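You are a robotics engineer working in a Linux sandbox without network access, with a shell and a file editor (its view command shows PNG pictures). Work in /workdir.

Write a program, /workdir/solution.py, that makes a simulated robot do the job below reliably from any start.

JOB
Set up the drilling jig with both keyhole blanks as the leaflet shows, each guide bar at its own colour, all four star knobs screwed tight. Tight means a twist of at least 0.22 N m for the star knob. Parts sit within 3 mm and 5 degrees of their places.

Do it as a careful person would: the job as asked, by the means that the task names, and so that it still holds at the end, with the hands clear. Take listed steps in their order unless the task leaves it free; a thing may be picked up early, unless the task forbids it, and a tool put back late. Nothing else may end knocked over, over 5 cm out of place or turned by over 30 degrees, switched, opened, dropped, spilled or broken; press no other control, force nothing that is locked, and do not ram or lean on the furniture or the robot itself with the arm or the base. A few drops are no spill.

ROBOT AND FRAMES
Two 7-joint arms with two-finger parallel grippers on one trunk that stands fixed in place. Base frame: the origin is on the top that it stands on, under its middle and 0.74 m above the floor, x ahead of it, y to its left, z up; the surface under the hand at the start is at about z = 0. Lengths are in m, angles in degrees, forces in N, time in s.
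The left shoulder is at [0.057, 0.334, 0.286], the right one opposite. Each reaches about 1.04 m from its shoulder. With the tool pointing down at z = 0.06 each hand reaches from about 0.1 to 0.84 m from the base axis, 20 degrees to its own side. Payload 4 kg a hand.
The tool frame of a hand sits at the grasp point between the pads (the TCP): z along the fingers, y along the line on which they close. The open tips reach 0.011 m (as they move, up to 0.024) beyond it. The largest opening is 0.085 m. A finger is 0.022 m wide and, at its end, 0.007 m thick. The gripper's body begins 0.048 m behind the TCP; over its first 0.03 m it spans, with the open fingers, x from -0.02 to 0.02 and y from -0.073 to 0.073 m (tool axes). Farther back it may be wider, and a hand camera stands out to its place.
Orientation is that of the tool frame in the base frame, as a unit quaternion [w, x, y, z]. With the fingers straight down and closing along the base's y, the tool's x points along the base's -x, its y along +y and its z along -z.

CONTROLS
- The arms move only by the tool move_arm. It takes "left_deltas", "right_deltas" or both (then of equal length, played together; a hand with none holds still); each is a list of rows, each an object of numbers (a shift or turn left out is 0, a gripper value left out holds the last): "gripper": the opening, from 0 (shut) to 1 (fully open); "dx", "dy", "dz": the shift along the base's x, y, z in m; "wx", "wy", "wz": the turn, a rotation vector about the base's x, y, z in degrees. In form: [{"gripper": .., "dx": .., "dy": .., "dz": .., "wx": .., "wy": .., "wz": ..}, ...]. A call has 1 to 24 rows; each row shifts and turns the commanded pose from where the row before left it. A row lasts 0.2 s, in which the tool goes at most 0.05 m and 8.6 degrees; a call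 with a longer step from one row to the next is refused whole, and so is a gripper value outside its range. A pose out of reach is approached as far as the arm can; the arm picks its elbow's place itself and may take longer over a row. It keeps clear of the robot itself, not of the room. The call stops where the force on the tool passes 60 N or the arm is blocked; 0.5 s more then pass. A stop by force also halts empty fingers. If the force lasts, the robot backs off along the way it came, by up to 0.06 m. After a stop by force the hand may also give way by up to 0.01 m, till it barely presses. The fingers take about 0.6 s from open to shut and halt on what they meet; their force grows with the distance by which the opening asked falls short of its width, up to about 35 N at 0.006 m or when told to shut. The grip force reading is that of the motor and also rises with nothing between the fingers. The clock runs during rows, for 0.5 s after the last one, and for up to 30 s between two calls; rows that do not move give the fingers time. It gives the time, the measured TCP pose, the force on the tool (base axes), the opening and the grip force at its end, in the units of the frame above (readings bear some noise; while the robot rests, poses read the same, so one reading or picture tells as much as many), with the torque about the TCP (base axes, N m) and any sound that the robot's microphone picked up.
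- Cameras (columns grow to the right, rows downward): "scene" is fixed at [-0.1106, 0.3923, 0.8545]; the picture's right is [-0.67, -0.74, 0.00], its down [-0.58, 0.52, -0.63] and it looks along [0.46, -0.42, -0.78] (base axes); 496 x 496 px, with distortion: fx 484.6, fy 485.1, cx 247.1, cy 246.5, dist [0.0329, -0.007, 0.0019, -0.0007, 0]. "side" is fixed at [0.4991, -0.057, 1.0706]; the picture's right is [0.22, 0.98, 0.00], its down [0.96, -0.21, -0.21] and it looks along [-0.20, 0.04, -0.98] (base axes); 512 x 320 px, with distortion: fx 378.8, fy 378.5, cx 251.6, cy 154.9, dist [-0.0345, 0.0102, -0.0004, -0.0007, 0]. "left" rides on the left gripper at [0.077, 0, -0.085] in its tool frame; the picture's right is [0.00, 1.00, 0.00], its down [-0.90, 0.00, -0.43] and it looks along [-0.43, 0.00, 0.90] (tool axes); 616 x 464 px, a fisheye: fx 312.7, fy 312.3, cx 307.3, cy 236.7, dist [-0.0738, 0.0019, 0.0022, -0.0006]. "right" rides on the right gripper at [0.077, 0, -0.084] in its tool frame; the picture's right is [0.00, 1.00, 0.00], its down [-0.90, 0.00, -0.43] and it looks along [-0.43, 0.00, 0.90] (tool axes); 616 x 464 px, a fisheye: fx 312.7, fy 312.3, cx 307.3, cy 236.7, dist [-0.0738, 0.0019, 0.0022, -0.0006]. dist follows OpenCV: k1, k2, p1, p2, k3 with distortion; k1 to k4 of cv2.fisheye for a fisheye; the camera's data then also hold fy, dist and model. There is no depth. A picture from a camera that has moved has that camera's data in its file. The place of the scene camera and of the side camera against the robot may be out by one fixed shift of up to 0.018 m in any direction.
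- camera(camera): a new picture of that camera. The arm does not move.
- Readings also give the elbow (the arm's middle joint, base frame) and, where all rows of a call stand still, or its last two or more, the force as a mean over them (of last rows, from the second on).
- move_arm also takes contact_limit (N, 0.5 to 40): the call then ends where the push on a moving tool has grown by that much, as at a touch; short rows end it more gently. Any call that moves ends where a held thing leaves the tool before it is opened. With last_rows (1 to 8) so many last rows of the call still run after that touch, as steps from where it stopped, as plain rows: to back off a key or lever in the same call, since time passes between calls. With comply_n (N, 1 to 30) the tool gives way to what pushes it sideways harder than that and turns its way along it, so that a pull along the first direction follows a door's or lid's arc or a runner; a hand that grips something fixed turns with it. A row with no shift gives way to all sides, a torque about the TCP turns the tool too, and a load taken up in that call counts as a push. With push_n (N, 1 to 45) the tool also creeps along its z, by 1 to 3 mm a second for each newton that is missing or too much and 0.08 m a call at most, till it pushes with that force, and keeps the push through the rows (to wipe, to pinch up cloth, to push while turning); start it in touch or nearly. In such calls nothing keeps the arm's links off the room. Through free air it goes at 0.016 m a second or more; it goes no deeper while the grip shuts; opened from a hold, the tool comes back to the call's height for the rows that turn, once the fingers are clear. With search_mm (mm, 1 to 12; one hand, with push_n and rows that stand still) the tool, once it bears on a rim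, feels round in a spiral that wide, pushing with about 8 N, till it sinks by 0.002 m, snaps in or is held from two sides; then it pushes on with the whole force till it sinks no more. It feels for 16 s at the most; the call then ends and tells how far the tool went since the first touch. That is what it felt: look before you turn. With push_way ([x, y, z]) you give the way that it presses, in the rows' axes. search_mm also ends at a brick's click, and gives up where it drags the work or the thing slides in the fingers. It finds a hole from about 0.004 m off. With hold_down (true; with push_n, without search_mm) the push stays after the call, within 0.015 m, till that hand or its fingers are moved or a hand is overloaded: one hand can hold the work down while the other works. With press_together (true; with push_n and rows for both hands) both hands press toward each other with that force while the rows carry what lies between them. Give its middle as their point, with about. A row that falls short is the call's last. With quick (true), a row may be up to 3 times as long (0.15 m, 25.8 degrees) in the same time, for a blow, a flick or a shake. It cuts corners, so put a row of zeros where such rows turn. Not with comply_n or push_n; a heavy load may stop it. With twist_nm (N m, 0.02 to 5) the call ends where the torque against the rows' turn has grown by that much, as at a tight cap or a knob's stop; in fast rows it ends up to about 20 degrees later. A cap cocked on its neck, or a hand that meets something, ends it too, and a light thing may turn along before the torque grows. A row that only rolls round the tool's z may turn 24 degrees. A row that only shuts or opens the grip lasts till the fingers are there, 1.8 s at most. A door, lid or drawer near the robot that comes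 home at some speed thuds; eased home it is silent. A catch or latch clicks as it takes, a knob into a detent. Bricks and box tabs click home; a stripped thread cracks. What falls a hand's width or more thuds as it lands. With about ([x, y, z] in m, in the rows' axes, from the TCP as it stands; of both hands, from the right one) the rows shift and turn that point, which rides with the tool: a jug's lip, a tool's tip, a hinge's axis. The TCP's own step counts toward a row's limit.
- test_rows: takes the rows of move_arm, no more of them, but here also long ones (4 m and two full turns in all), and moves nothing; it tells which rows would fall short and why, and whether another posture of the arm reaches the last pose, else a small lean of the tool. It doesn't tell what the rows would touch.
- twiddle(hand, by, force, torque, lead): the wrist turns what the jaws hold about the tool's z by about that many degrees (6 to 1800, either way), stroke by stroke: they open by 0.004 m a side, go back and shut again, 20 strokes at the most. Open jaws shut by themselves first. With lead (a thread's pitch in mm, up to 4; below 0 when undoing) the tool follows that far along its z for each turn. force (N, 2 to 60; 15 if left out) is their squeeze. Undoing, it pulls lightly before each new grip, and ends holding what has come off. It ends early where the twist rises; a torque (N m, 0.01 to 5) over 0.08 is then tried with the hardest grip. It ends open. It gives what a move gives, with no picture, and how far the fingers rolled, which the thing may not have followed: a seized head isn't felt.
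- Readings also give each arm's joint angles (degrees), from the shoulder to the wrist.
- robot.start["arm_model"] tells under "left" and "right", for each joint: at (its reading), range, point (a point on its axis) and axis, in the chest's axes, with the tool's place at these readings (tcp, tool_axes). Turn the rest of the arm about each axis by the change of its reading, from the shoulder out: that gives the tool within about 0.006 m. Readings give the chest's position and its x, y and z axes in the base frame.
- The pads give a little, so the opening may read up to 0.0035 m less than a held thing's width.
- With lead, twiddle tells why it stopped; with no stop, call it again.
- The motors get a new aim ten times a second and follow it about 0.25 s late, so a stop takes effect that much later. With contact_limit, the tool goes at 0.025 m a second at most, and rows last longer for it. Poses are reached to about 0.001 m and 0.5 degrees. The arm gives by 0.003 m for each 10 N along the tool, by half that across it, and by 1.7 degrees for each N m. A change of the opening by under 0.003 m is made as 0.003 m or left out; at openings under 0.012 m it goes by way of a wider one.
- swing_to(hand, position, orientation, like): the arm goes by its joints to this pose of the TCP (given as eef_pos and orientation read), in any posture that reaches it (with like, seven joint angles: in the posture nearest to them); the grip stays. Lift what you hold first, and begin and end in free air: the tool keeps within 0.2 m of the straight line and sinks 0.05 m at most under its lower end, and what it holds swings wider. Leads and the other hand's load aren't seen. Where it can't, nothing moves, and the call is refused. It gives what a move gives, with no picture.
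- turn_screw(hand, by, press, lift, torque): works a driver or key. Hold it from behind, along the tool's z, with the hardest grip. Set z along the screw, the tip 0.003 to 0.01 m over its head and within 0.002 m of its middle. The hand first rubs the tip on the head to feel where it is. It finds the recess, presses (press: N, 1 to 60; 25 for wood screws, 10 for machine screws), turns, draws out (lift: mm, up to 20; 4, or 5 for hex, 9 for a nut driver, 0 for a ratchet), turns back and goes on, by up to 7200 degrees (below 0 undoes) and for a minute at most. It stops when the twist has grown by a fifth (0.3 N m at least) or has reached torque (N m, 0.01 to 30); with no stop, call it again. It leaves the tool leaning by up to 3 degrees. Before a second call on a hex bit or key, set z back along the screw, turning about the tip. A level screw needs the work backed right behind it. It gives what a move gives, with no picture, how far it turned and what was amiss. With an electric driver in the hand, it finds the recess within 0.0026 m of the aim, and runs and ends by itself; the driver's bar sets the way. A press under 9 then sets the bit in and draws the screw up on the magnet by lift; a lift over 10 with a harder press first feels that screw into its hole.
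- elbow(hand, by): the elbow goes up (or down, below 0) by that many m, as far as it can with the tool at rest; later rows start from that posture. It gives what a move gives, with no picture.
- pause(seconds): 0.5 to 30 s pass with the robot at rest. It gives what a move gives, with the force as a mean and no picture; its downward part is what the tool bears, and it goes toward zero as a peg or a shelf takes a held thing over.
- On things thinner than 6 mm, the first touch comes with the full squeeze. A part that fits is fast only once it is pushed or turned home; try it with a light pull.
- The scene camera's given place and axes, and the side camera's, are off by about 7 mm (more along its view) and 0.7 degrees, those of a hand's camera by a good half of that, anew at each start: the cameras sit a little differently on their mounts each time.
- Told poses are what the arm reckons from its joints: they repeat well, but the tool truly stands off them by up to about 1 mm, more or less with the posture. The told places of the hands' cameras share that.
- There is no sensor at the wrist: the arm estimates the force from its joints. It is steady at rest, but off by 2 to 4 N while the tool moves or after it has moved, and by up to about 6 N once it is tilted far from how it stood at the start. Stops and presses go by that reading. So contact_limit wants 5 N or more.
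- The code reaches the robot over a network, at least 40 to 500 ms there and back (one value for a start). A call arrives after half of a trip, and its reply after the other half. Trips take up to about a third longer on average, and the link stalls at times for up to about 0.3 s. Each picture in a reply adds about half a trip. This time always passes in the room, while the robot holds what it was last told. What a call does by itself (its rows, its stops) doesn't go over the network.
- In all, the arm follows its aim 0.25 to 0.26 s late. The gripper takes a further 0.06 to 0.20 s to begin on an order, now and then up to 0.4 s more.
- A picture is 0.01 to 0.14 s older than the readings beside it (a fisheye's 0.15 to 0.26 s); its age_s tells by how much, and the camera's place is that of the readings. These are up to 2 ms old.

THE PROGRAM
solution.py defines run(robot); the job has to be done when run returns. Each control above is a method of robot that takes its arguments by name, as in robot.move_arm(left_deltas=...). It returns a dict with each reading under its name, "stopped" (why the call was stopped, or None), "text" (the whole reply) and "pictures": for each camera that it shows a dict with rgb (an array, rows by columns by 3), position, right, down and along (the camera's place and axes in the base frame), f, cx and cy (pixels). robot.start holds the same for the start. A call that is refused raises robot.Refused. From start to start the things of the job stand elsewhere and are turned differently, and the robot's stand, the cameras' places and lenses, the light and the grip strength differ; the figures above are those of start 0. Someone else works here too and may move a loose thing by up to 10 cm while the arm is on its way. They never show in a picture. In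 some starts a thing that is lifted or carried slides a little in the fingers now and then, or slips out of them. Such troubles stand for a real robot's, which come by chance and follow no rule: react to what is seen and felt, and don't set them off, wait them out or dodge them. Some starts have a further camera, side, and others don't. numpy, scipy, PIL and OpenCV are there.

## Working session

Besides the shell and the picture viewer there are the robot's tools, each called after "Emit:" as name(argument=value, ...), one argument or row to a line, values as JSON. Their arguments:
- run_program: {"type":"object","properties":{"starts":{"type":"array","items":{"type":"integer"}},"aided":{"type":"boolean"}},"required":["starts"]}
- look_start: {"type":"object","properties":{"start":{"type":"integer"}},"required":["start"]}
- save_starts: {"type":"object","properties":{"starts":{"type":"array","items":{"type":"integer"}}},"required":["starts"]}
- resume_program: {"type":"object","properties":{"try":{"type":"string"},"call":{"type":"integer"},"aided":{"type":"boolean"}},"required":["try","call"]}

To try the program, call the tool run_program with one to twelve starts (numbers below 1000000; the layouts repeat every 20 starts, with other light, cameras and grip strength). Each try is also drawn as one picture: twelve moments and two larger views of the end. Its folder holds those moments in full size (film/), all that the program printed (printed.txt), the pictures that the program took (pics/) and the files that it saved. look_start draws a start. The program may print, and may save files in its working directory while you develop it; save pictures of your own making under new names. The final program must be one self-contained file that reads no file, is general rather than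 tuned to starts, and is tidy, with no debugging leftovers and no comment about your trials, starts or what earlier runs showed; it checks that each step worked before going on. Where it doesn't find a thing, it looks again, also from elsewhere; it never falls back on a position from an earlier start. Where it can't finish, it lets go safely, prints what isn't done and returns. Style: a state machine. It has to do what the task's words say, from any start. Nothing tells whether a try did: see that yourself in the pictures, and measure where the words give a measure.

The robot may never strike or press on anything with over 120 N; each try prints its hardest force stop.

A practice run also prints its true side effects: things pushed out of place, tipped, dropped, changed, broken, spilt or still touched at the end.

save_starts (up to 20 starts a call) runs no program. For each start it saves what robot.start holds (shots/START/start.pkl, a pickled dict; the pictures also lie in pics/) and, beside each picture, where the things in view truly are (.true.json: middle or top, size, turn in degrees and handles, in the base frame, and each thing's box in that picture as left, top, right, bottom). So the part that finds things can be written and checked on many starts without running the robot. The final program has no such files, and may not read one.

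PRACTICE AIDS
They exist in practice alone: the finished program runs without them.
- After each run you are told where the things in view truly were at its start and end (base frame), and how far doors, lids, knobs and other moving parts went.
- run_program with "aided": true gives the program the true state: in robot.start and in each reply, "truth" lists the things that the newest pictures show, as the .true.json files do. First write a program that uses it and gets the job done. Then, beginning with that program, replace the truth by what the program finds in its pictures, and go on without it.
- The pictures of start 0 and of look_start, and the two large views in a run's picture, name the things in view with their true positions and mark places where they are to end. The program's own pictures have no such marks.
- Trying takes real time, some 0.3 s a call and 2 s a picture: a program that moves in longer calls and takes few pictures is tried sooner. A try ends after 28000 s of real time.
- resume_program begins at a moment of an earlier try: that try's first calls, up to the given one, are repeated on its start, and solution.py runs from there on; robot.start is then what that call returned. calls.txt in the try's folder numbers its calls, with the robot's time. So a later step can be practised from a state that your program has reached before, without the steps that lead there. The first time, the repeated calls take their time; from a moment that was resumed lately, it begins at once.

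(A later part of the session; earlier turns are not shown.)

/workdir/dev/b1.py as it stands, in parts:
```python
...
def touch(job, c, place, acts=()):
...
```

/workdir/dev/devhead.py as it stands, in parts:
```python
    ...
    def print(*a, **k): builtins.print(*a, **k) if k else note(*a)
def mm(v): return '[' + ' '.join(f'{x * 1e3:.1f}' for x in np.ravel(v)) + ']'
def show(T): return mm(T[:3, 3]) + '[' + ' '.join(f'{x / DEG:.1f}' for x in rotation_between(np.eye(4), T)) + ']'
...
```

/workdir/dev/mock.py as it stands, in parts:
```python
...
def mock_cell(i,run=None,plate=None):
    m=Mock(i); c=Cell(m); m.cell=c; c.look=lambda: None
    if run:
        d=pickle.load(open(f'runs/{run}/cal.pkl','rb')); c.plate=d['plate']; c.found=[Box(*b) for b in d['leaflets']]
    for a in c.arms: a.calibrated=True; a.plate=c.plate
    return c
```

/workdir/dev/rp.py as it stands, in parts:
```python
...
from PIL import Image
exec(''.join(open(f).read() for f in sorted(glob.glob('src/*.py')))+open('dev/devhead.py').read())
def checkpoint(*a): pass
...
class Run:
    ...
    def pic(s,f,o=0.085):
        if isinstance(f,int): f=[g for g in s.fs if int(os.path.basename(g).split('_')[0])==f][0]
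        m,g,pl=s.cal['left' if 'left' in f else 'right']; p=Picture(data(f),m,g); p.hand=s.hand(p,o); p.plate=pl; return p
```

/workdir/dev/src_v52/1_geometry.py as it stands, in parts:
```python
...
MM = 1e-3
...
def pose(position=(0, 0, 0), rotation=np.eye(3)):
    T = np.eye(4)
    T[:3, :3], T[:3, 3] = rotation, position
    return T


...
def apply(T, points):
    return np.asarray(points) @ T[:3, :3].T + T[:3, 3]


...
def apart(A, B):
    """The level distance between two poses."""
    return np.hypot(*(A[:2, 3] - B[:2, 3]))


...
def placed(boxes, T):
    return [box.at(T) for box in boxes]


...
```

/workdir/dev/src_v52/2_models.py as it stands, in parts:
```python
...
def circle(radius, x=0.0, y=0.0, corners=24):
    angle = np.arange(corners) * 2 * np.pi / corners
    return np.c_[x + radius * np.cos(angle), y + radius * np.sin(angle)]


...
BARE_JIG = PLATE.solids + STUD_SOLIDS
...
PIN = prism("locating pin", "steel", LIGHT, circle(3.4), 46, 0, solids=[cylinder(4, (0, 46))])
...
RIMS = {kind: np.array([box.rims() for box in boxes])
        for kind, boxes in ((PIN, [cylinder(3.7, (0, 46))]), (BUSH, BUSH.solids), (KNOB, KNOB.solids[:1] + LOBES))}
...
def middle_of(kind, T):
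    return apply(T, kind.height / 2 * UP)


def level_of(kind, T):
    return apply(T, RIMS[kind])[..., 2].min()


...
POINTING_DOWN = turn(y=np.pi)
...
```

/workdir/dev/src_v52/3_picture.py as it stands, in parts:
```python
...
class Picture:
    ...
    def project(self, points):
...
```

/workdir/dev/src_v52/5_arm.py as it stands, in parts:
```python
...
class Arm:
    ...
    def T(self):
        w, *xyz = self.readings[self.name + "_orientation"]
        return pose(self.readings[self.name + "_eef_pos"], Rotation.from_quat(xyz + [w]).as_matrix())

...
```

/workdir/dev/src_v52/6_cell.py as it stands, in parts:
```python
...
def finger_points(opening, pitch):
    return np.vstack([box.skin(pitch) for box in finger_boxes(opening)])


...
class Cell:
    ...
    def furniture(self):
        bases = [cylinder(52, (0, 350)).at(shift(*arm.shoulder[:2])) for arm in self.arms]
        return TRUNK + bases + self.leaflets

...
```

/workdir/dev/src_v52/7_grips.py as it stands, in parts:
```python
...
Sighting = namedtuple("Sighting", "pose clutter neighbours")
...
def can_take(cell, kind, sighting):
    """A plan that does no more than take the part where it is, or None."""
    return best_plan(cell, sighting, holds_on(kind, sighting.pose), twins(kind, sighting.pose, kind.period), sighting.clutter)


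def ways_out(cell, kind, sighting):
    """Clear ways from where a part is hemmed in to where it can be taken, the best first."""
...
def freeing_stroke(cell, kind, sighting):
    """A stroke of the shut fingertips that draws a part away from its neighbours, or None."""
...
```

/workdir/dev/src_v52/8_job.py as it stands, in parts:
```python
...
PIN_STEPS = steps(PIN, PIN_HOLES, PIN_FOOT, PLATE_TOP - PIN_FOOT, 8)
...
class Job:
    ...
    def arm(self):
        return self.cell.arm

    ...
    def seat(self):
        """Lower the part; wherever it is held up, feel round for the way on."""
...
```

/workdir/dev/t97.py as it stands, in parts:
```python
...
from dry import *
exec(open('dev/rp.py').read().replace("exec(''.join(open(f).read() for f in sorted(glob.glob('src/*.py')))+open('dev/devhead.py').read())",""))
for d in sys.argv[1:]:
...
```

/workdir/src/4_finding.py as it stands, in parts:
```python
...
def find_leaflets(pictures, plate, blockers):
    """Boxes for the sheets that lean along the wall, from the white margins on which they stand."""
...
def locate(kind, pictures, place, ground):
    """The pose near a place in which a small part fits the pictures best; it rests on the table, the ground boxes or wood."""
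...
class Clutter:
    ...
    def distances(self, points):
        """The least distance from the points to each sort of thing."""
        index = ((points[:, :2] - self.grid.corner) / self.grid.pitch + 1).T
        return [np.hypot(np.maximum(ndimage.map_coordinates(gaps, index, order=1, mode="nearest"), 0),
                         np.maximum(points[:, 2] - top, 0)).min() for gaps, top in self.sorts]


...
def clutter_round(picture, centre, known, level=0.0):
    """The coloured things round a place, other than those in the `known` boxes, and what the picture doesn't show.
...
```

View /tmp/o.png

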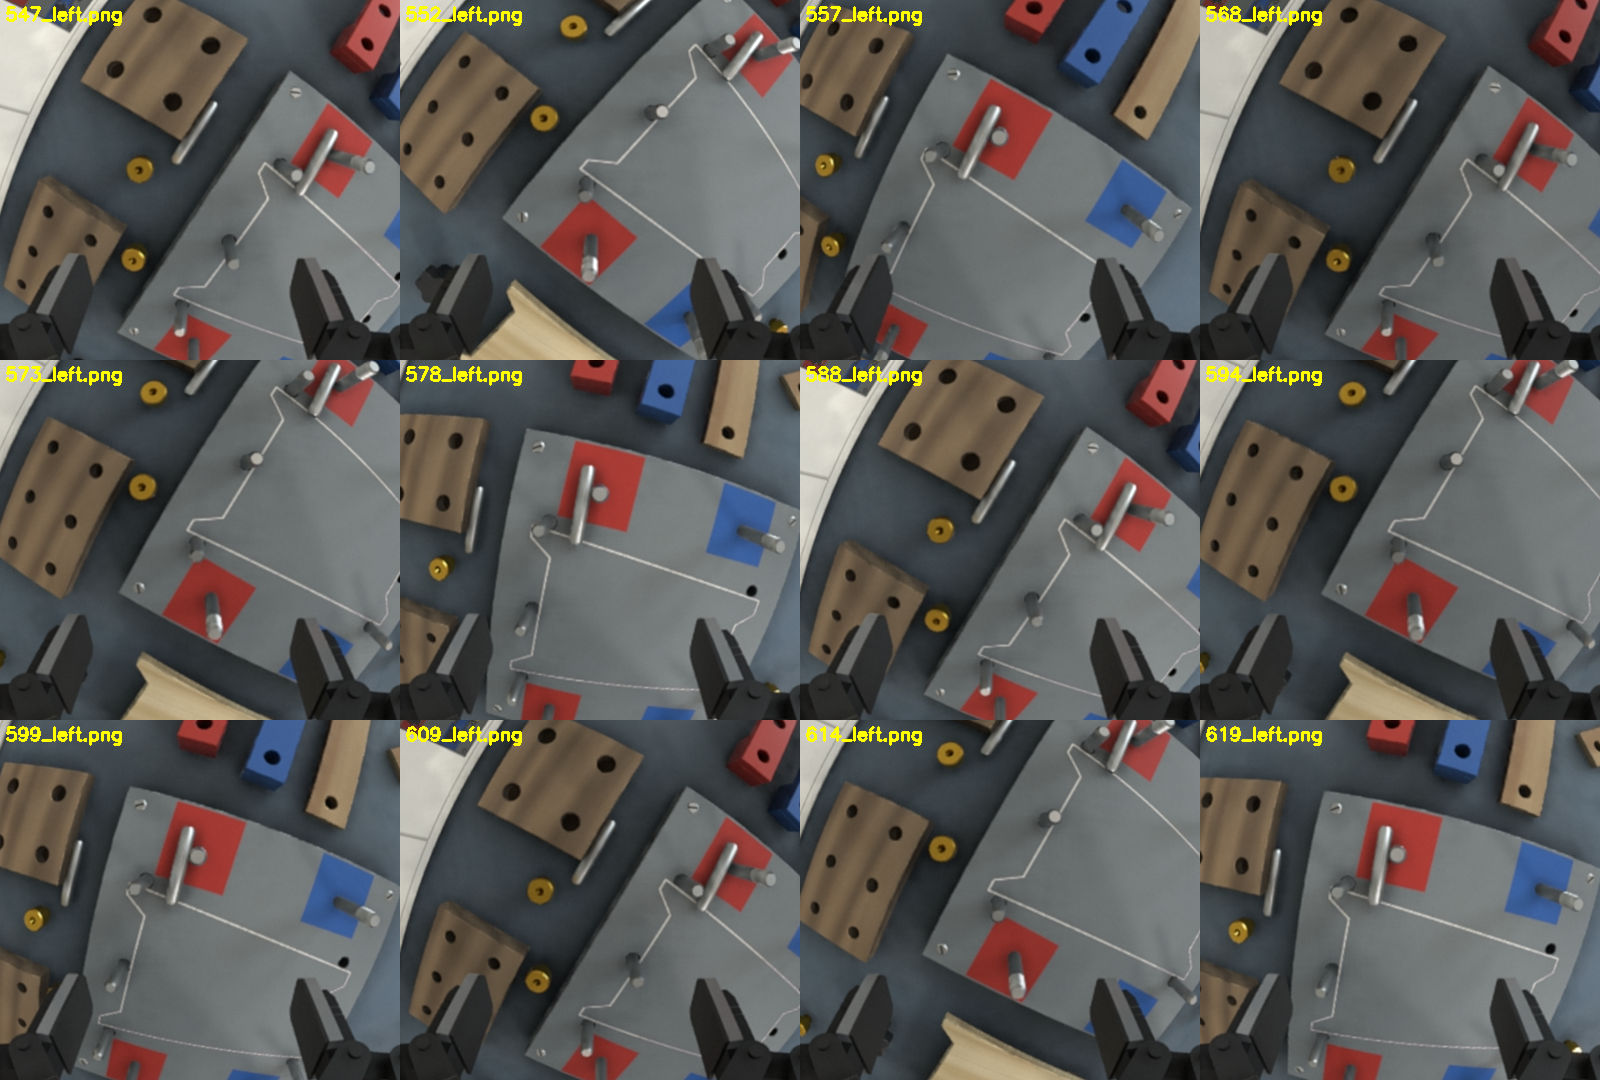

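```bash
cd /workdir && cat src/7_grips.py; cat dev/devhead.py; cat build.py; sed -n 1,60p dev/dry.py
```

```text
# ---------------------------------------------------------------- how parts are gripped

Grip = namedtuple("Grip", "tool width gap cost")            # tool: in the part's frame; gap: the room beside each pad
Plan = namedtuple("Plan", "cost arm grip source goal")      # source, goal: the part's pose when taken and when let go
Stroke = namedtuple("Stroke", "arm touch way")              # touch: the tool's pose with the shut fingertips on the part
Sighting = namedtuple("Sighting", "pose clutter neighbours")
HOVER = shift(z=0.05)
HALF_FINGER = 11 * MM
SMALL_GRIPS = {PIN: (8, 18), BUSH: (16, 10), KNOB: (30, 9.5)}       # width, and how far down the fingers go
HEADS = {PIN: 24, BUSH: 11.5, KNOB: 12}     # the length of the end by which each may be held
PIN_DIP = 1.7 * MM          # round a lying pin the fingers go this much deeper, right down on to what it lies on
FIRST_TURN = 150 * DEG      # a knob is turned this far before the fingers first let go of it


def pinch(place, yaw, pitch, width, depth, slide=0.0):
    """The tool pose with the pads on both sides of `place` and their lowest corners `depth` below it."""
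    T = tool_pose((0, 0, 0), yaw, pitch)
    side = 1 if pitch >= 0 else -1
    corner = T[:3, :3] @ [side * HALF_FINGER, 0, tip_reach(width)]
    lead = side * HALF_FINGER * max(0.0, 1 - abs(pitch) / (45 * DEG)) + slide
    T[:3, 3] = place - depth * UP - lead * np.array([np.cos(yaw), np.sin(yaw), 0]) - corner
    return T


def upright_grips(kind):
    """Grips from above."""
    pitches, slides, gap = (0, 10, -10, 20, -20, 30, -30), (0,), 3.5
    if kind is BLANK:       # one finger goes into the keyhole, the other on the sloping outer edge
        spots = [(-4.2, side * 27.5, side * 5 + flip, 0) for side in (1, -1) for flip in (0, 180)]
        width, depth, gap, pitches = 36.0, 5.5, 4.2, pitches[:3]
    elif kind in SMALL_GRIPS:
        spots, (width, depth) = [(0, 0, 0, 0)], SMALL_GRIPS[kind]
        slides = (0,) if kind is PIN else (0, 4, -4, 7, -7)
    else:
        spots = [(0, side * y, yaw, (y / 30) ** 2) for y in (0, 22, 28, 40, 55) for side in (1, -1) for yaw in (90, -90)]
        width, depth = np.ptp(kind.outline[:, 0]), 8.0
    return [Grip(pinch(np.array([x * MM, y * MM, kind.height]), yaw * DEG, pitch * DEG, width * MM, depth * MM, slide * MM),
                 width * MM, gap * MM, cost + abs(pitch) / 7 + abs(slide) / 3)
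            for (x, y, yaw, cost), pitch, slide in itertools.product(spots, pitches, slides)]


def toppled_grips(kind, T):
    """Grips on a small part that is tilted as at T; the leaning ones let the hand give it a quarter turn."""
    how, rest = attitude(T), resting(kind, min(TILTS[kind], key=lambda tilt: abs(np.cos(tilt * DEG) - T[2, 2])))
    width = np.ptp(apply(rest, RIMS[kind])[..., 1]) + 0.5 * MM
    axis = apply(rest, np.outer(kind.height - np.arange(0, HEADS[kind], 0.5) * MM, UP))
    place, grips, margin = axis.mean(axis=0), [], MM - PIN_DIP * (kind is PIN)
    for roll, yaw, pitch, slide in itertools.product((0, 11, -11) if kind is BUSH and how == LYING else (0,), (0, 180),
                                                     (0, 16, -16, 23, -23, 30, -30, 35, -45, -55), range(-10, 11, 2)):
        depth = min(place[2] - 1.4 * MM, 9 * MM) - (width / 2 + 11 * MM) * abs(roll) * DEG
        T = shift(*place) @ turn(x=roll * DEG) @ pinch(np.zeros(3), yaw * DEG, pitch * DEG, width, depth, slide * MM)
        across, _, along = apply(inverse(T), axis).T
        covered = 0.5 * MM * (np.minimum(tip_reach(width) - along, HALF_FINGER - np.abs(across)) > margin).sum()
        if covered >= 4.5 * MM:
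            cost = abs(roll) / 4 + abs(pitch) / 20 + abs(slide) / 10 + penalty(covered, 0.012, 0)
            grips.append(Grip(inverse(rest) @ T, width, 4 * MM, cost))
    if how == LYING and kind is not KNOB:       # by both ends, where there is no room beside it
        middle = middle_of(kind, rest)
        for yaw, pitch in itertools.product((90, -90), (0, 15, -15, 30, -30)):
            T = pinch(middle, yaw * DEG, pitch * DEG, kind.height, middle[2] - 1.4 * MM, HALF_FINGER * np.sign(pitch) * -0.5)
            grips.append(Grip(inverse(rest) @ T, kind.height, 4 * MM, 3 + abs(pitch) / 10))
    return grips


def twins(kind, T, period):
    """The poses in which the part looks as it does at T, when it may be turned by `period` about its axis."""
    ends = [T, T @ shift(z=kind.height) @ turn(x=np.pi)] if kind is PIN else [T]
    return [end @ turn(z=yaw) for end in ends for yaw in np.arange(0, 2 * np.pi - 1e-6, period or 15 * DEG)]


def holds_on(kind, T):
    """The ways to take the part at T, as (its pose, a grip)."""
    how = attitude(T)
    if kind not in RIMS:
        return [(T, grip) for grip in upright_grips(kind)]
    sources = [twin for twin in twins(kind, T, 2 * np.pi if how == LYING else kind.period) if abs((twin - T)[2, 2]) < 0.5]
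    return list(itertools.product(sources, upright_grips(kind) if how == UPRIGHT else toppled_grips(kind, T)))


def stance_cost(cell, arm, T, opening, boxes, clutter):
    """How cramped the hand is when it grips or lets go at T."""
    def terms():
        yield IMPOSSIBLE * (T[2, 2] > -0.25)
        fingers, body = apply(T, finger_points(round(opening, 4), 3 * MM)), apply(T, BODY_POINTS)
        yield penalty(fingers[:, 2].min(), 2 * MM, MM) + penalty(body[:, 2].min(), 15 * MM, 8 * MM)
        yield cell.reach_cost(arm, T)
        if clutter:
            yield sum(penalty(gap, 7 * MM, 0.5 * MM) for gap in clutter.distances(fingers))
            yield penalty(min(clutter.distances(body)), 15 * MM, 4 * MM)
        yield sum(penalty(gap, 7 * MM, 0.5 * MM) for gap in distances(fingers, boxes, 0.01))
        yield cell.body_cost(T, boxes) + penalty(body[:, 2].min() - LOW_THINGS * (clutter is None), 15 * MM, 4 * MM)
        yield cell.body_cost(HOVER @ T, boxes) + IMPOSSIBLE * (cell.reach_cost(arm, HOVER @ T) >= IMPOSSIBLE)

    for cost in itertools.accumulate(terms()):
        if cost >= IMPOSSIBLE:
            break
    return cost


def best_plan(cell, sighting, holds, goals, clutter=None, screwing=False, short=0.0):
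    """The cheapest arm, hold and goal, or None.

    `clutter` is what stands round the goals; the hand needs room only down to `short` above them.
    """
    boxes, known = cell.obstacles(), {}
    best = Plan(IMPOSSIBLE, None, None, None, None)

    def setting_cost(arm, grip, goal, roll):
        T = shift(z=short) @ goal @ grip.tool
        key = (arm.name, *np.round(T[:3].ravel(), 3))
        if key not in known:
            cost = stance_cost(cell, arm, T, grip.width + 5 * MM, boxes, clutter)
            known[key] = cost, arm.posture(T).joints[6] if cost < IMPOSSIBLE else 0.0
        cost, new_roll = known[key]
        return cost + 0.15 * abs(new_roll - roll) + screwing * 2 * abs(new_roll + arm.sense * FIRST_TURN / 2)

    picks = [(grip.cost + cell.change_cost(arm, source @ grip.tool), arm, source, grip)
             for arm in cell.arms if arm.calibrated for source, grip in holds]
    for cost, arm, source, grip in sorted(picks, key=lambda pick: pick[0]):
        if cost >= best.cost:
            break
        T = source @ grip.tool
        cost += stance_cost(cell, arm, T, grip.width + 2 * grip.gap, boxes + sighting.neighbours, sighting.clutter)
        cost += 4 * sum(np.allclose(T, failed, atol=0.1) and apart(T, failed) < 5 * MM for failed in cell.failed_grips)
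        if cost < best.cost:
            roll = arm.posture(T).joints[6]
            for goal in goals:
                total = cost + setting_cost(arm, grip, goal, roll)
                if total < best.cost:
                    best = Plan(total, arm, grip, source, goal)
    return best if best.arm else None


def seating_plan(cell, kind, sighting, seat):
    """A plan that takes the part straight to its seat, or None."""
    holds = holds_on(kind, sighting.pose)
    if kind is KNOB:        # it must be turned about the tool's own axis
        holds = [(source, grip) for source, grip in holds if attitude(source) == UPRIGHT and grip.cost == 0]
        return best_plan(cell, sighting, holds, twins(kind, seat, 0), screwing=True)
    short = 4 * MM if attitude(sighting.pose) == LYING else 0.0     # the fingertips push it the rest of the way
    return best_plan(cell, sighting, holds, twins(kind, seat, kind.period), short=short)


def touching_plan(cell, place):
    """The best arm, and its tool's pose, for putting the shut fingertips on a place given in the plate's frame."""
    boxes, options = cell.obstacles(), []
    for arm, yaw, pitch in itertools.product(cell.arms, np.arange(0, 360, 30) * DEG, np.array([0, 8, -8, 18, -18]) * DEG):
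        T = tool_pose((0, 0, 0), heading(arm.aim) + yaw, pitch)
        T[:3, 3] = apply(arm.plate, place) - T[:3, :3] @ [np.sign(pitch) * HALF_FINGER, 0, tip_reach(0.0)]
        options.append((abs(pitch) / (4 * DEG) + cell.change_cost(arm, T) + (yaw > 0), arm, T))
    best = IMPOSSIBLE, None, None
    for cost, arm, T in sorted(options, key=lambda option: option[0]):
        if cost < best[0]:
            best = min(best, (cost + stance_cost(cell, arm, T, 0.0, boxes, None), arm, T), key=lambda option: option[0])
    if best[1] is None:
        raise Setback("no hand can feel for the part")
    return best[1:]


def can_take(cell, kind, sighting):
    """A plan that does no more than take the part where it is, or None."""
    return best_plan(cell, sighting, holds_on(kind, sighting.pose), twins(kind, sighting.pose, kind.period), sighting.clutter)


def ways_out(cell, kind, sighting):
    """Clear ways from where a part is hemmed in to where it can be taken, the best first."""
    T, boxes = sighting.pose, cell.obstacles() + sighting.neighbours
    if kind in RIMS:
        rims = apply(T, RIMS[kind])
        sides = rims[rims[..., 2] > level_of(kind, T) + 3 * MM]
        ways = [cell.plate[:3, :2] @ way for length in (15, 30, 50) for way in circle(length * MM, corners=8)]
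    else:
        sides = apply(T, kind.edges.points * [1, 1, 0.3])
        ways = [T[:3, :2] @ way * [MM, MM, 0] for way in itertools.product((0, 15, -15, 30, -30), (0, 50, -50, 100, -100))]

    def rooms(way):
        return np.array([clearance(sides + way, boxes)] + sighting.clutter.distances(sides + way))

    needed, options = np.minimum(rooms(0) - 1.5 * MM, 4 * MM), []
    for way in ways:
        if way.any() and all((rooms(share * way) >= needed).all() for share in np.linspace(0.1, 1, 10)):
            if plan := can_take(cell, kind, sighting._replace(pose=shift(*way) @ T)):
                options.append((plan.cost + 60 * np.linalg.norm(way), way))
    return [way for _, way in sorted(options, key=lambda option: option[0])]


def rolling_stroke(cell, kind, sighting, way):
    """The best stroke that rolls a small part along a way for as long as it stays under the fingertips, or None."""
    rims, boxes, ahead = apply(sighting.pose, RIMS[kind]), cell.obstacles() + sighting.neighbours, unit(way)
    top = rims[rims[..., 2] > rims[..., 2].max() - MM].mean(axis=0)
    longest, best = np.linalg.norm(way) * (2 if attitude(sighting.pose) == LYING else 1), (IMPOSSIBLE, None)
    for arm, flip, back, aside in itertools.product(cell.arms, (0, np.pi), np.array([8, 4, 0, -3, -5.5]) * MM,
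                                                    np.array([0, 4, -4, 7, -7, 9.5, -9.5]) * MM):
        touch = tool_pose(top + tip_reach(0.0) * UP - back * ahead + aside * np.cross(UP, ahead), np.arctan2(*way[1::-1]) + flip)
        stroke = ahead * min(longest, 2 * (back + HALF_FINGER - 2 * MM))
        cost = cell.change_cost(arm, touch) + (abs(aside) + HALF_FINGER - back) / (2 * MM)
        cost += sum(stance_cost(cell, arm, T, 0.0, boxes, sighting.clutter) for T in (touch, shift(*stroke) @ touch))
        if cost < best[0]:      # each arm reckons places a little differently
            best = cost, Stroke(arm, arm.plate @ inverse(cell.arm.plate) @ touch, stroke)
    return best[1]


def freeing_stroke(cell, kind, sighting):
    """A stroke of the shut fingertips that draws a part away from its neighbours, or None."""
    for way in ways_out(cell, kind, sighting):
        if kind not in RIMS:
            return Stroke(*touching_plan(cell, apply(inverse(cell.plate) @ sighting.pose, kind.height * UP)), way)
        if stroke := rolling_stroke(cell, kind, sighting, way):
            return stroke
    return None


def free_spots(cell, kind, seat, floor):
    """Places on the bare table with room for the part and the hand, the handiest first; each as the poses that fit there."""
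    area, footprint = WORK_AREA.at(cell.plate), kind.edges.points * [1, 1, 0]
    ranked, spots = [], []
    for place in floor.grid.points(0.0)[::10, ::10].reshape(-1, 1, 3):
        if floor.distances(place)[0] > 0.03 and area.distance(place)[0] < -0.05:
            poses = [planar(*place[0, :2], yaw) for yaw in np.arange(0, 360, 30) * DEG]
            rooms = [floor.distances(apply(T, footprint))[0] for T in poses]
            hand = tool_pose(place[0] + 0.04 * UP, 0)
            slack = min(arm.posture(hand).slack for arm in cell.arms)
            ranked.append((-30 * min(max(rooms), 0.08) - 10 * min(slack, 0.05) + 5 * apart(hand, seat),
                           [T for T, room in zip(poses, rooms) if room > (0.03 if kind in RIMS else 0.02)]))
    for _, poses in sorted(ranked, key=lambda spot: spot[0]):
        if poses and len(spots) < 5 and all(apart(poses[0], other[0]) > 0.05 for other in spots):
            spots.append(poses)
    return spots


def relay_plan(cell, kind, sighting, seat, floor):
    """A plan that sets the part down on free table, more nearly upright if need be, from where it can go on."""
    def poses_at(spot, how):
        return [T @ resting(kind, 90 * how) for T in spot] if kind in RIMS else spot

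    def goes_on(spot, T):
        there = Sighting(T, floor, [])
        return seating_plan(cell, kind, there, seat) or (
            attitude(T) != UPRIGHT and best_plan(cell, there, holds_on(kind, T), poses_at(spot, attitude(T) - 1), floor))

    now, spots = attitude(sighting.pose), free_spots(cell, kind, seat, floor)
    short = 7 * MM if kind is BUSH and now == UPSIDE_DOWN else 0.0      # on its side, the fingertips reach below it
    for how, spot in itertools.product(range(max(now - 1, UPRIGHT), now + 1), spots):
        goals = poses_at(spot, how)
        while plan := best_plan(cell, sighting, holds_on(kind, sighting.pose), goals, floor, short=short):
            if goes_on(spot, plan.goal):
                return plan
            goals = [T for T in goals if np.linalg.norm(rotation_between(T, plan.goal)) > 40 * DEG]
    return None


# DEVTOOLS
import pickle, time, os
LOG = []
def note(*a): print(*a)
def quiet():
    global note, print
    import builtins
    f = open('notes.txt', 'w')
    def note(*a): builtins.print(*a, file=f, flush=True)
    def print(*a, **k): builtins.print(*a, **k) if k else note(*a)
def mm(v): return '[' + ' '.join(f'{x * 1e3:.1f}' for x in np.ravel(v)) + ']'
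def show(T): return mm(T[:3, 3]) + '[' + ' '.join(f'{x / DEG:.1f}' for x in rotation_between(np.eye(4), T)) + ']'
class Logged:
    def __init__(s, robot):
        s.r = robot; s.start = robot.start; s.Refused = robot.Refused; s.n = 0; s.f = open('log.txt', 'w')
    def __getattr__(s, name):
        def call(**k):
            s.n += 1
            d = {a: (f"{len(v)}rows " + ' '.join(f"{q}={sum(r.get(q, 0) for r in v) * (1e3 if q[0] == 'd' else 1):.1f}" for q in ROW_KEYS) + f" g={v[0].get('gripper')}" if a.endswith('deltas') else np.round(v, 3).tolist() if isinstance(v, (list, float)) else v) for a, v in k.items()}
            try: r = getattr(s.r, name)(**k)
            except s.Refused as e:
                print(s.n, name, d, 'REFUSED', e, file=s.f, flush=True); raise
            h = k.get('hand') or k.get('camera') or ('left' if 'left_deltas' in k else 'right' if 'right_deltas' in k else getattr(s, '__dict__').get('h', 'left')); s.h = h
            if name not in ('pause', 'camera') and h + '_eef_pos' in r:
                extra = ' | '.join(l for l in r['text'].split('\n') if not l.split(':')[0].strip() in r and l.strip())
                print(s.n, f"t={r['clock']}", name, d, '->', mm(r[h + '_eef_pos']), 'F', r[h + '_wrist_force'], 'M', r[h + '_ft_torque'], 'open', r[h + '_opening'], 'q', r[h + '_joint angles'], extra, file=s.f, flush=True)
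            elif name == 'camera': print(s.n, 'camera', h, file=s.f, flush=True)
            return r
        return call
def skip_to(job, left):
    while len(job.done) < 20 - left or (job.todo and any(job.step is o for o in job.done) and len(job.done) not in (6, 16)):
        s = job.todo.pop(0); job.book([o for o in job.done if o is not s] + [s])
import sys,glob,re,pickle
src=''.join(open(f).read() for f in sorted(glob.glob('src/*.py')))
if sys.argv[1:]==['final']:
    out=''.join(l for l in src.splitlines(True) if not l.rstrip().endswith('# DEV'))
else:
    res=open(sys.argv[1],'rb').read() if sys.argv[1:] else None
    if sys.argv[2:]:
        d=pickle.loads(res); d['n']=int(sys.argv[2]); d['arm']=sys.argv[3]
        for a in d['arms'].values(): a['parked']=False
        res=pickle.dumps(d)
    if res: print('resume at call',pickle.loads(res)['n'])
    out=src+open('dev/devhead.py').read()+f'RESUME = {res!r}\n'+open('dev/devtail.py').read()
compile(out,'solution.py','exec'); open('solution.py','w').write(out)
import sys;sys.path.insert(0,'dev')
from mock import *
def layout(i):
    T=truth.things(i); by=lambda n:[t for t in T if t['name']==n]
    b=min(by('keyhole blank'),key=lambda t:t['centre'][1]); yaw=(b['yaw']+90)*DEG
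    plate=planar(*b['centre'][:2],yaw)@shift(0.0135,-0.193)
    def P(t): return planar(*t['centre'][:2],(t['yaw']+90)*DEG,t['foot_top_z'][0] if not t['tilt'] else 0)
    parts={PIN:[P(t) for t in by('locating pin')],STRIP:[P(t) for t in by('backing strip')],BLANK:[P(t) for t in by('keyhole blank')],
      BARS['red']:[P(t) for t in by('red guide bar')],BARS['blue']:[P(t) for t in by('blue guide bar')],
      BUSH:[P(t)@resting(BUSH,90 if t['tilt'] else 0) for t in by('drill bush')]}
    rg=np.random.default_rng(i)
    parts[KNOB]=[plate@planar(x*MM,y*MM,rg.uniform(0,1)) for x,y in [(185,220),(180,-170),(225,-290),(100,330)]]
    return plate,parts
def dry(i):
    c=mock_cell(i); plate,parts=layout(i); c.plate=plate
    for a in c.arms: a.plate=plate
    out=[]; t0=time.time()
    def attempt(name,f):
        t=time.time(); n=c.robot.calls
        try: r=f()
        except Setback as e: out.append(f'{name} FAILED {e};'); return None
        if time.time()-t>8: out.append(f'{name} slow {time.time()-t:.0f};')
        return r or True
    for a in c.arms:
        toward = unit(np.r_[(a.shoulder - plate[:3, 3])[:2], 0])
        places = [np.r_[plate[:2, 3], 0.19] + toward * d for d in (0, 0.03, -0.03, 0.06, -0.06, 0.09, 0.12, 0.15)]
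        places = [p for p in places if a.posture(tool_pose(p, 0)).slack > 0.03]
        attempt('cal'+a.name,lambda:c.travel(a,tool_pose(places[0],a.bearing(tool_pose(places[0],0))+np.pi-a.sense*125*DEG),opening=0.085))
    for p in sorted(apply(plate,[np.r_[p,0] for p in SURVEY_PLACES]),key=lambda p:np.linalg.norm(p-c.arm.shoulder)):
        attempt(f'survey{mm(apply(inverse(plate),p)[:2])}',lambda:c.view(p,0.38))
    c.leaflets=[Box.span((0,335),e,(-150,0)).at(plate@shift(x)@LEAFLET_LEAN) for x,e in ((0.226,(-250,220)),(0.212,(-934,-500)))]
    done=[]
    def book(): c.jig=BARE_JIG+[b for s in done for b in placed(s.kind.solids,s.seat)]
    def feel(s):
        a,T=touching_plan(c,apply(s.seat,s.kind.height*UP)); c.travel(a,shift(z=0.017)@T,opening=0.0); a.glide(T); a.rise(0.025)
        if T[2,2]>-0.999: out.append(f'{s.kind.name} tilted feel;')
    for n,s in enumerate(LEAFLET_STEPS):
        if any(s is o for o in done):
            done[:]=[o for o in done if o is not s]; book(); attempt(f'{n} refeel',lambda:feel(s)); done.append(s); book(); continue
        T=parts[s.kind].pop(0); name=f'{n}{s.kind.name.split()[-1]}'
        c.pins=[b.at(o) for o in parts[PIN] for b in PIN.solids]
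        attempt(name+' view',lambda:c.view(T[:3,3]*[1,1,0],0.2 if s.kind.period<2 else 0.23))
        t=time.time(); p=seating_plan(c,s.kind,Sighting(T,None,[]),plate@s.seat)
        if time.time()-t>10: out.append(f'{name} plan slow {time.time()-t:.0f};')
        if p is None: out.append(f'{name} NO PLAN;')
        else:
            a=p.arm; G=p.source@p.grip.tool
            if p.cost>9: out.append(f'{name} cost {p.cost:.0f};')
            if attempt(name+' hover',lambda:c.travel(a,HOVER@G,opening=p.grip.width+2*p.grip.gap)):
                a.glide(G,opening=p.grip.width); a.rise(0.03); H=p.goal@p.grip.tool
                if attempt(name+' carry',lambda:c.travel(a,shift(z=s.entry+0.015)@H,placed(s.kind.solids,inverse(p.grip.tool)))):
                    a.glide(H); a.rise(0.035)
        if s.kind not in (STRIP,BLANK): attempt(name+' feel',lambda:feel(s))
        done.append(s); book()
    for a in c.arms: attempt('park',lambda:c.park(a))
    print(i,f'{time.time()-t0:.0f}s calls {c.robot.calls}',*out,flush=True)
if __name__=='__main__':
    for i in map(int,sys.argv[1:]): dry(i)
```

```bash
cd /workdir && cat dev/devtail.py; sed -n '/def lower/,/def slide/p' src/5_arm.py; ls dev/*mk* dev/*state* dev/*forge* 2>/dev/null; grep -n camera runs/053_start233/calls.txt | tail -48 | tr '\n' ';'
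```

```text
def checkpoint(job, state):
    if state in (State.NEXT_STEP,) or SAVE_ALL:
        r = job.robot
        job.robot = job.cell.robot = None
        for a in job.cell.arms: a.robot = None
        try:
            s = job.sighting; job.sighting = None
            d = dict(n=r.n, state=state.name, todo=20 - len(job.done), plate=job.cell.plate, leaflets=[(b.T, b.half) for b in job.cell.leaflets],
                     arms={a.name: dict(mount=a.mount, grey=a.grey, plate=a.plate, parked=a.parked, calibrated=a.calibrated) for a in job.cell.arms},
                     arm=job.cell.arm.name, mount={a.name: a.mount for a in job.cell.arms}, grey={a.name: a.grey for a in job.cell.arms})
            pickle.dump(d, open('cal.pkl', 'wb')); f = f'ck{len(job.done):02d}.pkl'; os.path.exists(f) or pickle.dump(d, open(f, 'wb'))
        finally:
            job.robot = job.cell.robot = r; job.sighting = s
            for a in job.cell.arms: a.robot = r
SAVE_ALL = False

def run(robot):
    t0 = time.process_time()
    robot = Logged(robot); quiet()
    job = Job(robot)
    if RESUME:
        d = pickle.loads(RESUME); c = job.cell
        robot.n = d['n']; c.plate, c.leaflets = d['plate'], [Box(*b) for b in d['leaflets']]
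        for a in c.arms:
            a.__dict__.update(d['arms'][a.name])
            if a.name == d['arm']: c.arm = a
        skip_to(job, d['todo'])
        job.run(State.SURVEY)
    else:
        job.run()
    import builtins; builtins.print('left', 20 - len(job.done), 'cpu', round(time.process_time() - t0), 'MB', __import__('resource').getrusage(0).ru_maxrss // 1024)
    def lower(self, z, limit):
        """Go straight down to height z; gives whether something was met before that."""
        return bool(self.move(shift(z=min(z - self.aim[2, 3], -MM)) @ self.aim, 4 * MM, contact_limit=limit))

    def rise(self, by, **options):
        """Go straight up; after a push the aim lies deeper than the hand, so a second move may be needed."""
        goal = shift(z=by) @ self.aim
        for _ in range(2):
            self.glide(goal, 0.01, **options)
            if abs((self.T - goal)[2, 3]) < 3 * MM:
                break

    def solids(self):
        elbow, wrist = self.forward(self.joints)[1]
        return [rod(self.shoulder, elbow, 0.05), rod(elbow, wrist, 0.05)] + placed(HAND_BODY, self.T)

dev/mk6.py
dev/mk7.py
dev/mk8.py
dev/mkck.py
283:283 507.4 s camera;288:288 511.9 s camera;298:298 546.2 s camera;307:307 561.9 s camera;310:310 571.0 s camera;313:313 577.7 s camera;316:316 585.6 s camera;321:321 594.6 s camera;326:326 604.7 s camera;331:331 611.4 s camera;336:336 618.2 s camera;340:340 623.1 s camera;344:344 628.1 s camera;348:348 632.4 s camera;356:356 647.7 s camera;360:360 653.6 s camera;364:364 675.2 s camera;368:368 680.5 s camera;373:373 687.3 s camera;378:378 697.0 s camera;383:383 701.3 s camera;393:393 736.0 s camera;398:398 745.5 s camera;403:403 750.0 s camera;414:414 787.2 s camera;419:419 796.1 s camera;424:424 800.6 s camera;434:434 831.1 s camera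;439:439 839.0 s camera;444:444 843.3 s camera;454:454 874.1 s camera;459:459 882.9 s camera;464:464 887.4 s camera;474:474 918.6 s camera;479:479 926.6 s camera;484:484 931.0 s camera;494:494 961.6 s camera;499:499 970.5 s camera;504:504 974.9 s camera;514:514 1006.7 s camera;519:519 1016.1 s camera;524:524 1020.5 s camera;534:534 1051.4 s camera;539:539 1060.6 s camera;544:544 1065.0 s camera;554:554 1095.8 s camera;559:559 1105.1 s camera;564:564 1109.6 s camera;
```

```bash
cd /workdir && cat > dev/t99.py <<'E'
import sys;sys.path.insert(0,'dev')
from dry import *
exec(open('dev/rp.py').read().replace("exec(''.join(open(f).read() for f in sorted(glob.glob('src/*.py')))+open('dev/devhead.py').read())",""))
r=Run('runs/053_start233'); c=mock_cell(13)
for a in c.arms: a.mount,a.grey,a.plate=r.cal[a.name]
c.arm=c.arms[0]; c.plate=plate=min(c.arms, key=lambda arm: apart(pose(arm.shoulder), arm.plate)).plate
c.leaflets=find_leaflets([r.pic(f) for f in r.fs[6:14]],plate,c.furniture())
seats=[apply(plate,s.seat[:3,3]) for s in PIN_STEPS]; print([mm(s) for s in seats])
done=[s for s,p in zip(PIN_STEPS,seats) if p[0]>0.3 or p[1]>0.12]
c.jig=BARE_JIG+[b for s in done for b in placed(s.kind.solids,s.seat)]
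scr=c.furniture()+placed(c.jig,plate)
for ids,mid in (((609,614,619),np.array([.369,.018,.022])),):
    ps=[r.pic(i) for i in ids]
    fit=locate(PIN,ps,mid,scr); T=fit.pose
    print(mm(middle_of(PIN,T)),T[:3,2].round(2),fit.score,level_of(PIN,T))
    m=middle_of(PIN,T)
    s=Sighting(T,clutter_round(ps[0],m,scr+placed(PIN.solids,T),level_of(PIN,T)),[])
    print('take',can_take(c,PIN,s) is not None)
    print([mm(w) for w in ways_out(c,PIN,s)])
    st=freeing_stroke(c,PIN,s); print(st.arm.name,show(st.touch@POINTING_DOWN),mm(st.way))
pickle.dump((c.leaflets,),open('/tmp/l.pkl','wb'))
E
time python3 dev/t99.py
```

```text
['[386.7 145.2 5.0]', '[386.4 88.3 5.0]', '[386.0 31.5 5.0]', '[244.8 133.8 5.0]', '[242.7 89.2 5.0]', '[244.3 44.6 5.0]']
[369.3 16.8 22.7] [-0.06  1.    0.  ] 0.8385850971067995 0.018999999999999996
take True
['[-15.0 0.1 0.0]', '[-21.3 -21.1 0.0]', '[-0.1 -15.0 0.0]', '[15.0 -0.1 0.0]', '[-30.0 0.2 0.0]', '[21.3 21.1 0.0]', '[-10.7 -10.5 0.0]', '[50.0 -0.3 0.0]', '[35.6 35.1 0.0]', '[30.0 -0.2 0.0]', '[-50.0 0.3 0.0]', '[10.7 10.5 0.0]']Traceback (most recent call last):
  File "/workdir/dev/t99.py", line 20, in <module>
    st=freeing_stroke(c,PIN,s); print(st.arm.name,show(st.touch@POINTING_DOWN),mm(st.way))
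                                      ^^^^^^
AttributeError: 'NoneType' object has no attribute 'arm'

real	1m37.759s
user	1m37.786s
sys	0m0.406s
```

```bash
cd /workdir && python3 - <<'E'
s=open('dev/t99.py').read()
s=s.replace("np.array([.369,.018,.022])","np.array([.44,.045,.004])").replace("    print([mm(w) for w in ways_out(c,PIN,s)])\n","")
s=s.replace("pickle.dump((c.leaflets,),open('/tmp/l.pkl','wb'))","""d = dict(n=383, state='SURVEY', todo=16, plate=c.plate, leaflets=[(b.T, b.half) for b in c.leaflets],
  arms={a.name: dict(mount=a.mount, grey=a.grey, plate=a.plate, parked=a.name=='right', calibrated=True) for a in c.arms}, arm='left')
pickle.dump(d,open('/tmp/ck233.pkl','wb'))
p=ps[0]; im=cv2.resize(p.image.astype(np.uint8)[...,::-1],None,fx=4,fy=4)
for q in p.project(apply(T,RIMS[PIN]).reshape(-1,3)): cv2.circle(im,tuple(((q+.5)*4).astype(int)),1,(0,255,0),-1)
F=apply(st.touch,finger_points(0.0,3*MM)); F=F[F[:,2]<F[:,2].min()+.002]
for q in p.project(F): cv2.circle(im,tuple(((q+.5)*4).astype(int)),2,(0,0,255),-1)
G=np.array([(m[0]+x,m[1]+y,0.009) for x in np.arange(-.04,.04,.002) for y in np.arange(-.04,.04,.002)])
for g in G:
    if min(s.clutter.distances(g[None]))<0.0005: cv2.circle(im,tuple(((p.project(g)+.5)*4).astype(int)),1,(255,0,255),-1)
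u,v=(p.project(m)*4).astype(int); cv2.imwrite('/tmp/o.png',im[max(0,v-350):v+350,u-350:u+350])
""")
open('dev/t99.py','w').write(s)
E
time python3 dev/t99.py; sed -n '/^class Clutter/,$p' src/4_finding.py
```

```text
['[386.7 145.2 5.0]', '[386.4 88.3 5.0]', '[386.0 31.5 5.0]', '[244.8 133.8 5.0]', '[242.7 89.2 5.0]', '[244.3 44.6 5.0]']
[440.9 43.5 3.7] [-0.01 -1.    0.  ] 0.8747641694509483 0.0
take False
left [431.3 35.6 31.1][0.0 -0.0 89.6] [0.2 34.0 0.0]
class Clutter:
    """Low things on the table: for each sort, where on a grid they stand and how high they are."""

    def __init__(self, grid, sorts):
        self.grid = grid
        self.sorts = [((ndimage.distance_transform_edt(~np.pad(taken, 1, constant_values=True)) - 0.5) * grid.pitch, top)
                      for taken, top in sorts]

    def distances(self, points):
        """The least distance from the points to each sort of thing."""
        index = ((points[:, :2] - self.grid.corner) / self.grid.pitch + 1).T
        return [np.hypot(np.maximum(ndimage.map_coordinates(gaps, index, order=1, mode="nearest"), 0),
                         np.maximum(points[:, 2] - top, 0)).min() for gaps, top in self.sorts]


# Colour class: two heights between which such things have upright sides, and their top.
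CLUTTER_HEIGHTS = {"wood": (1, 10, 19), "red": (19, 29, 29), "blue": (19, 29, 29), "gold": (8, 15, 21)}


def clutter_round(picture, centre, known, level=0.0):
    """The coloured things round a place, other than those in the `known` boxes, and what the picture doesn't show.

    A `level` above the table is that of the wood on which something lies there.
    """
    grid, known = Grid(centre, 0.2, 1.25 * MM), [box.grown(MM) for box in known]
    sorts = [(~picture.shows(grid.points(0.01)), LOW_THINGS)]
    for colour, (low, high, top) in CLUTTER_HEIGHTS.items():
        laid = [grid.lay(picture, z * MM, colour, blockers=known) for z in (low, high)]
        taken = np.all([(share > 0.5) & seen for share, seen in laid], axis=0)
        sorts.append((ndimage.binary_opening(taken, np.ones((3, 3))), level if colour == "wood" and level > 5 * MM else top * MM))
    return Clutter(grid, sorts)


def not_bare(picture, known):
    """All that a picture doesn't show to be bare mat."""
    grid = Grid(picture.eye, 0.3, 2.5 * MM)
    mat, seen = grid.lay(picture, 0.0, "mat", blockers=known)
    return Clutter(grid, [(ndimage.binary_opening(mat < 0.5, np.ones((2, 2))) | ~seen, LOW_THINGS)])
real	0m15.497s
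user	0m15.539s
sys	0m0.167s
```

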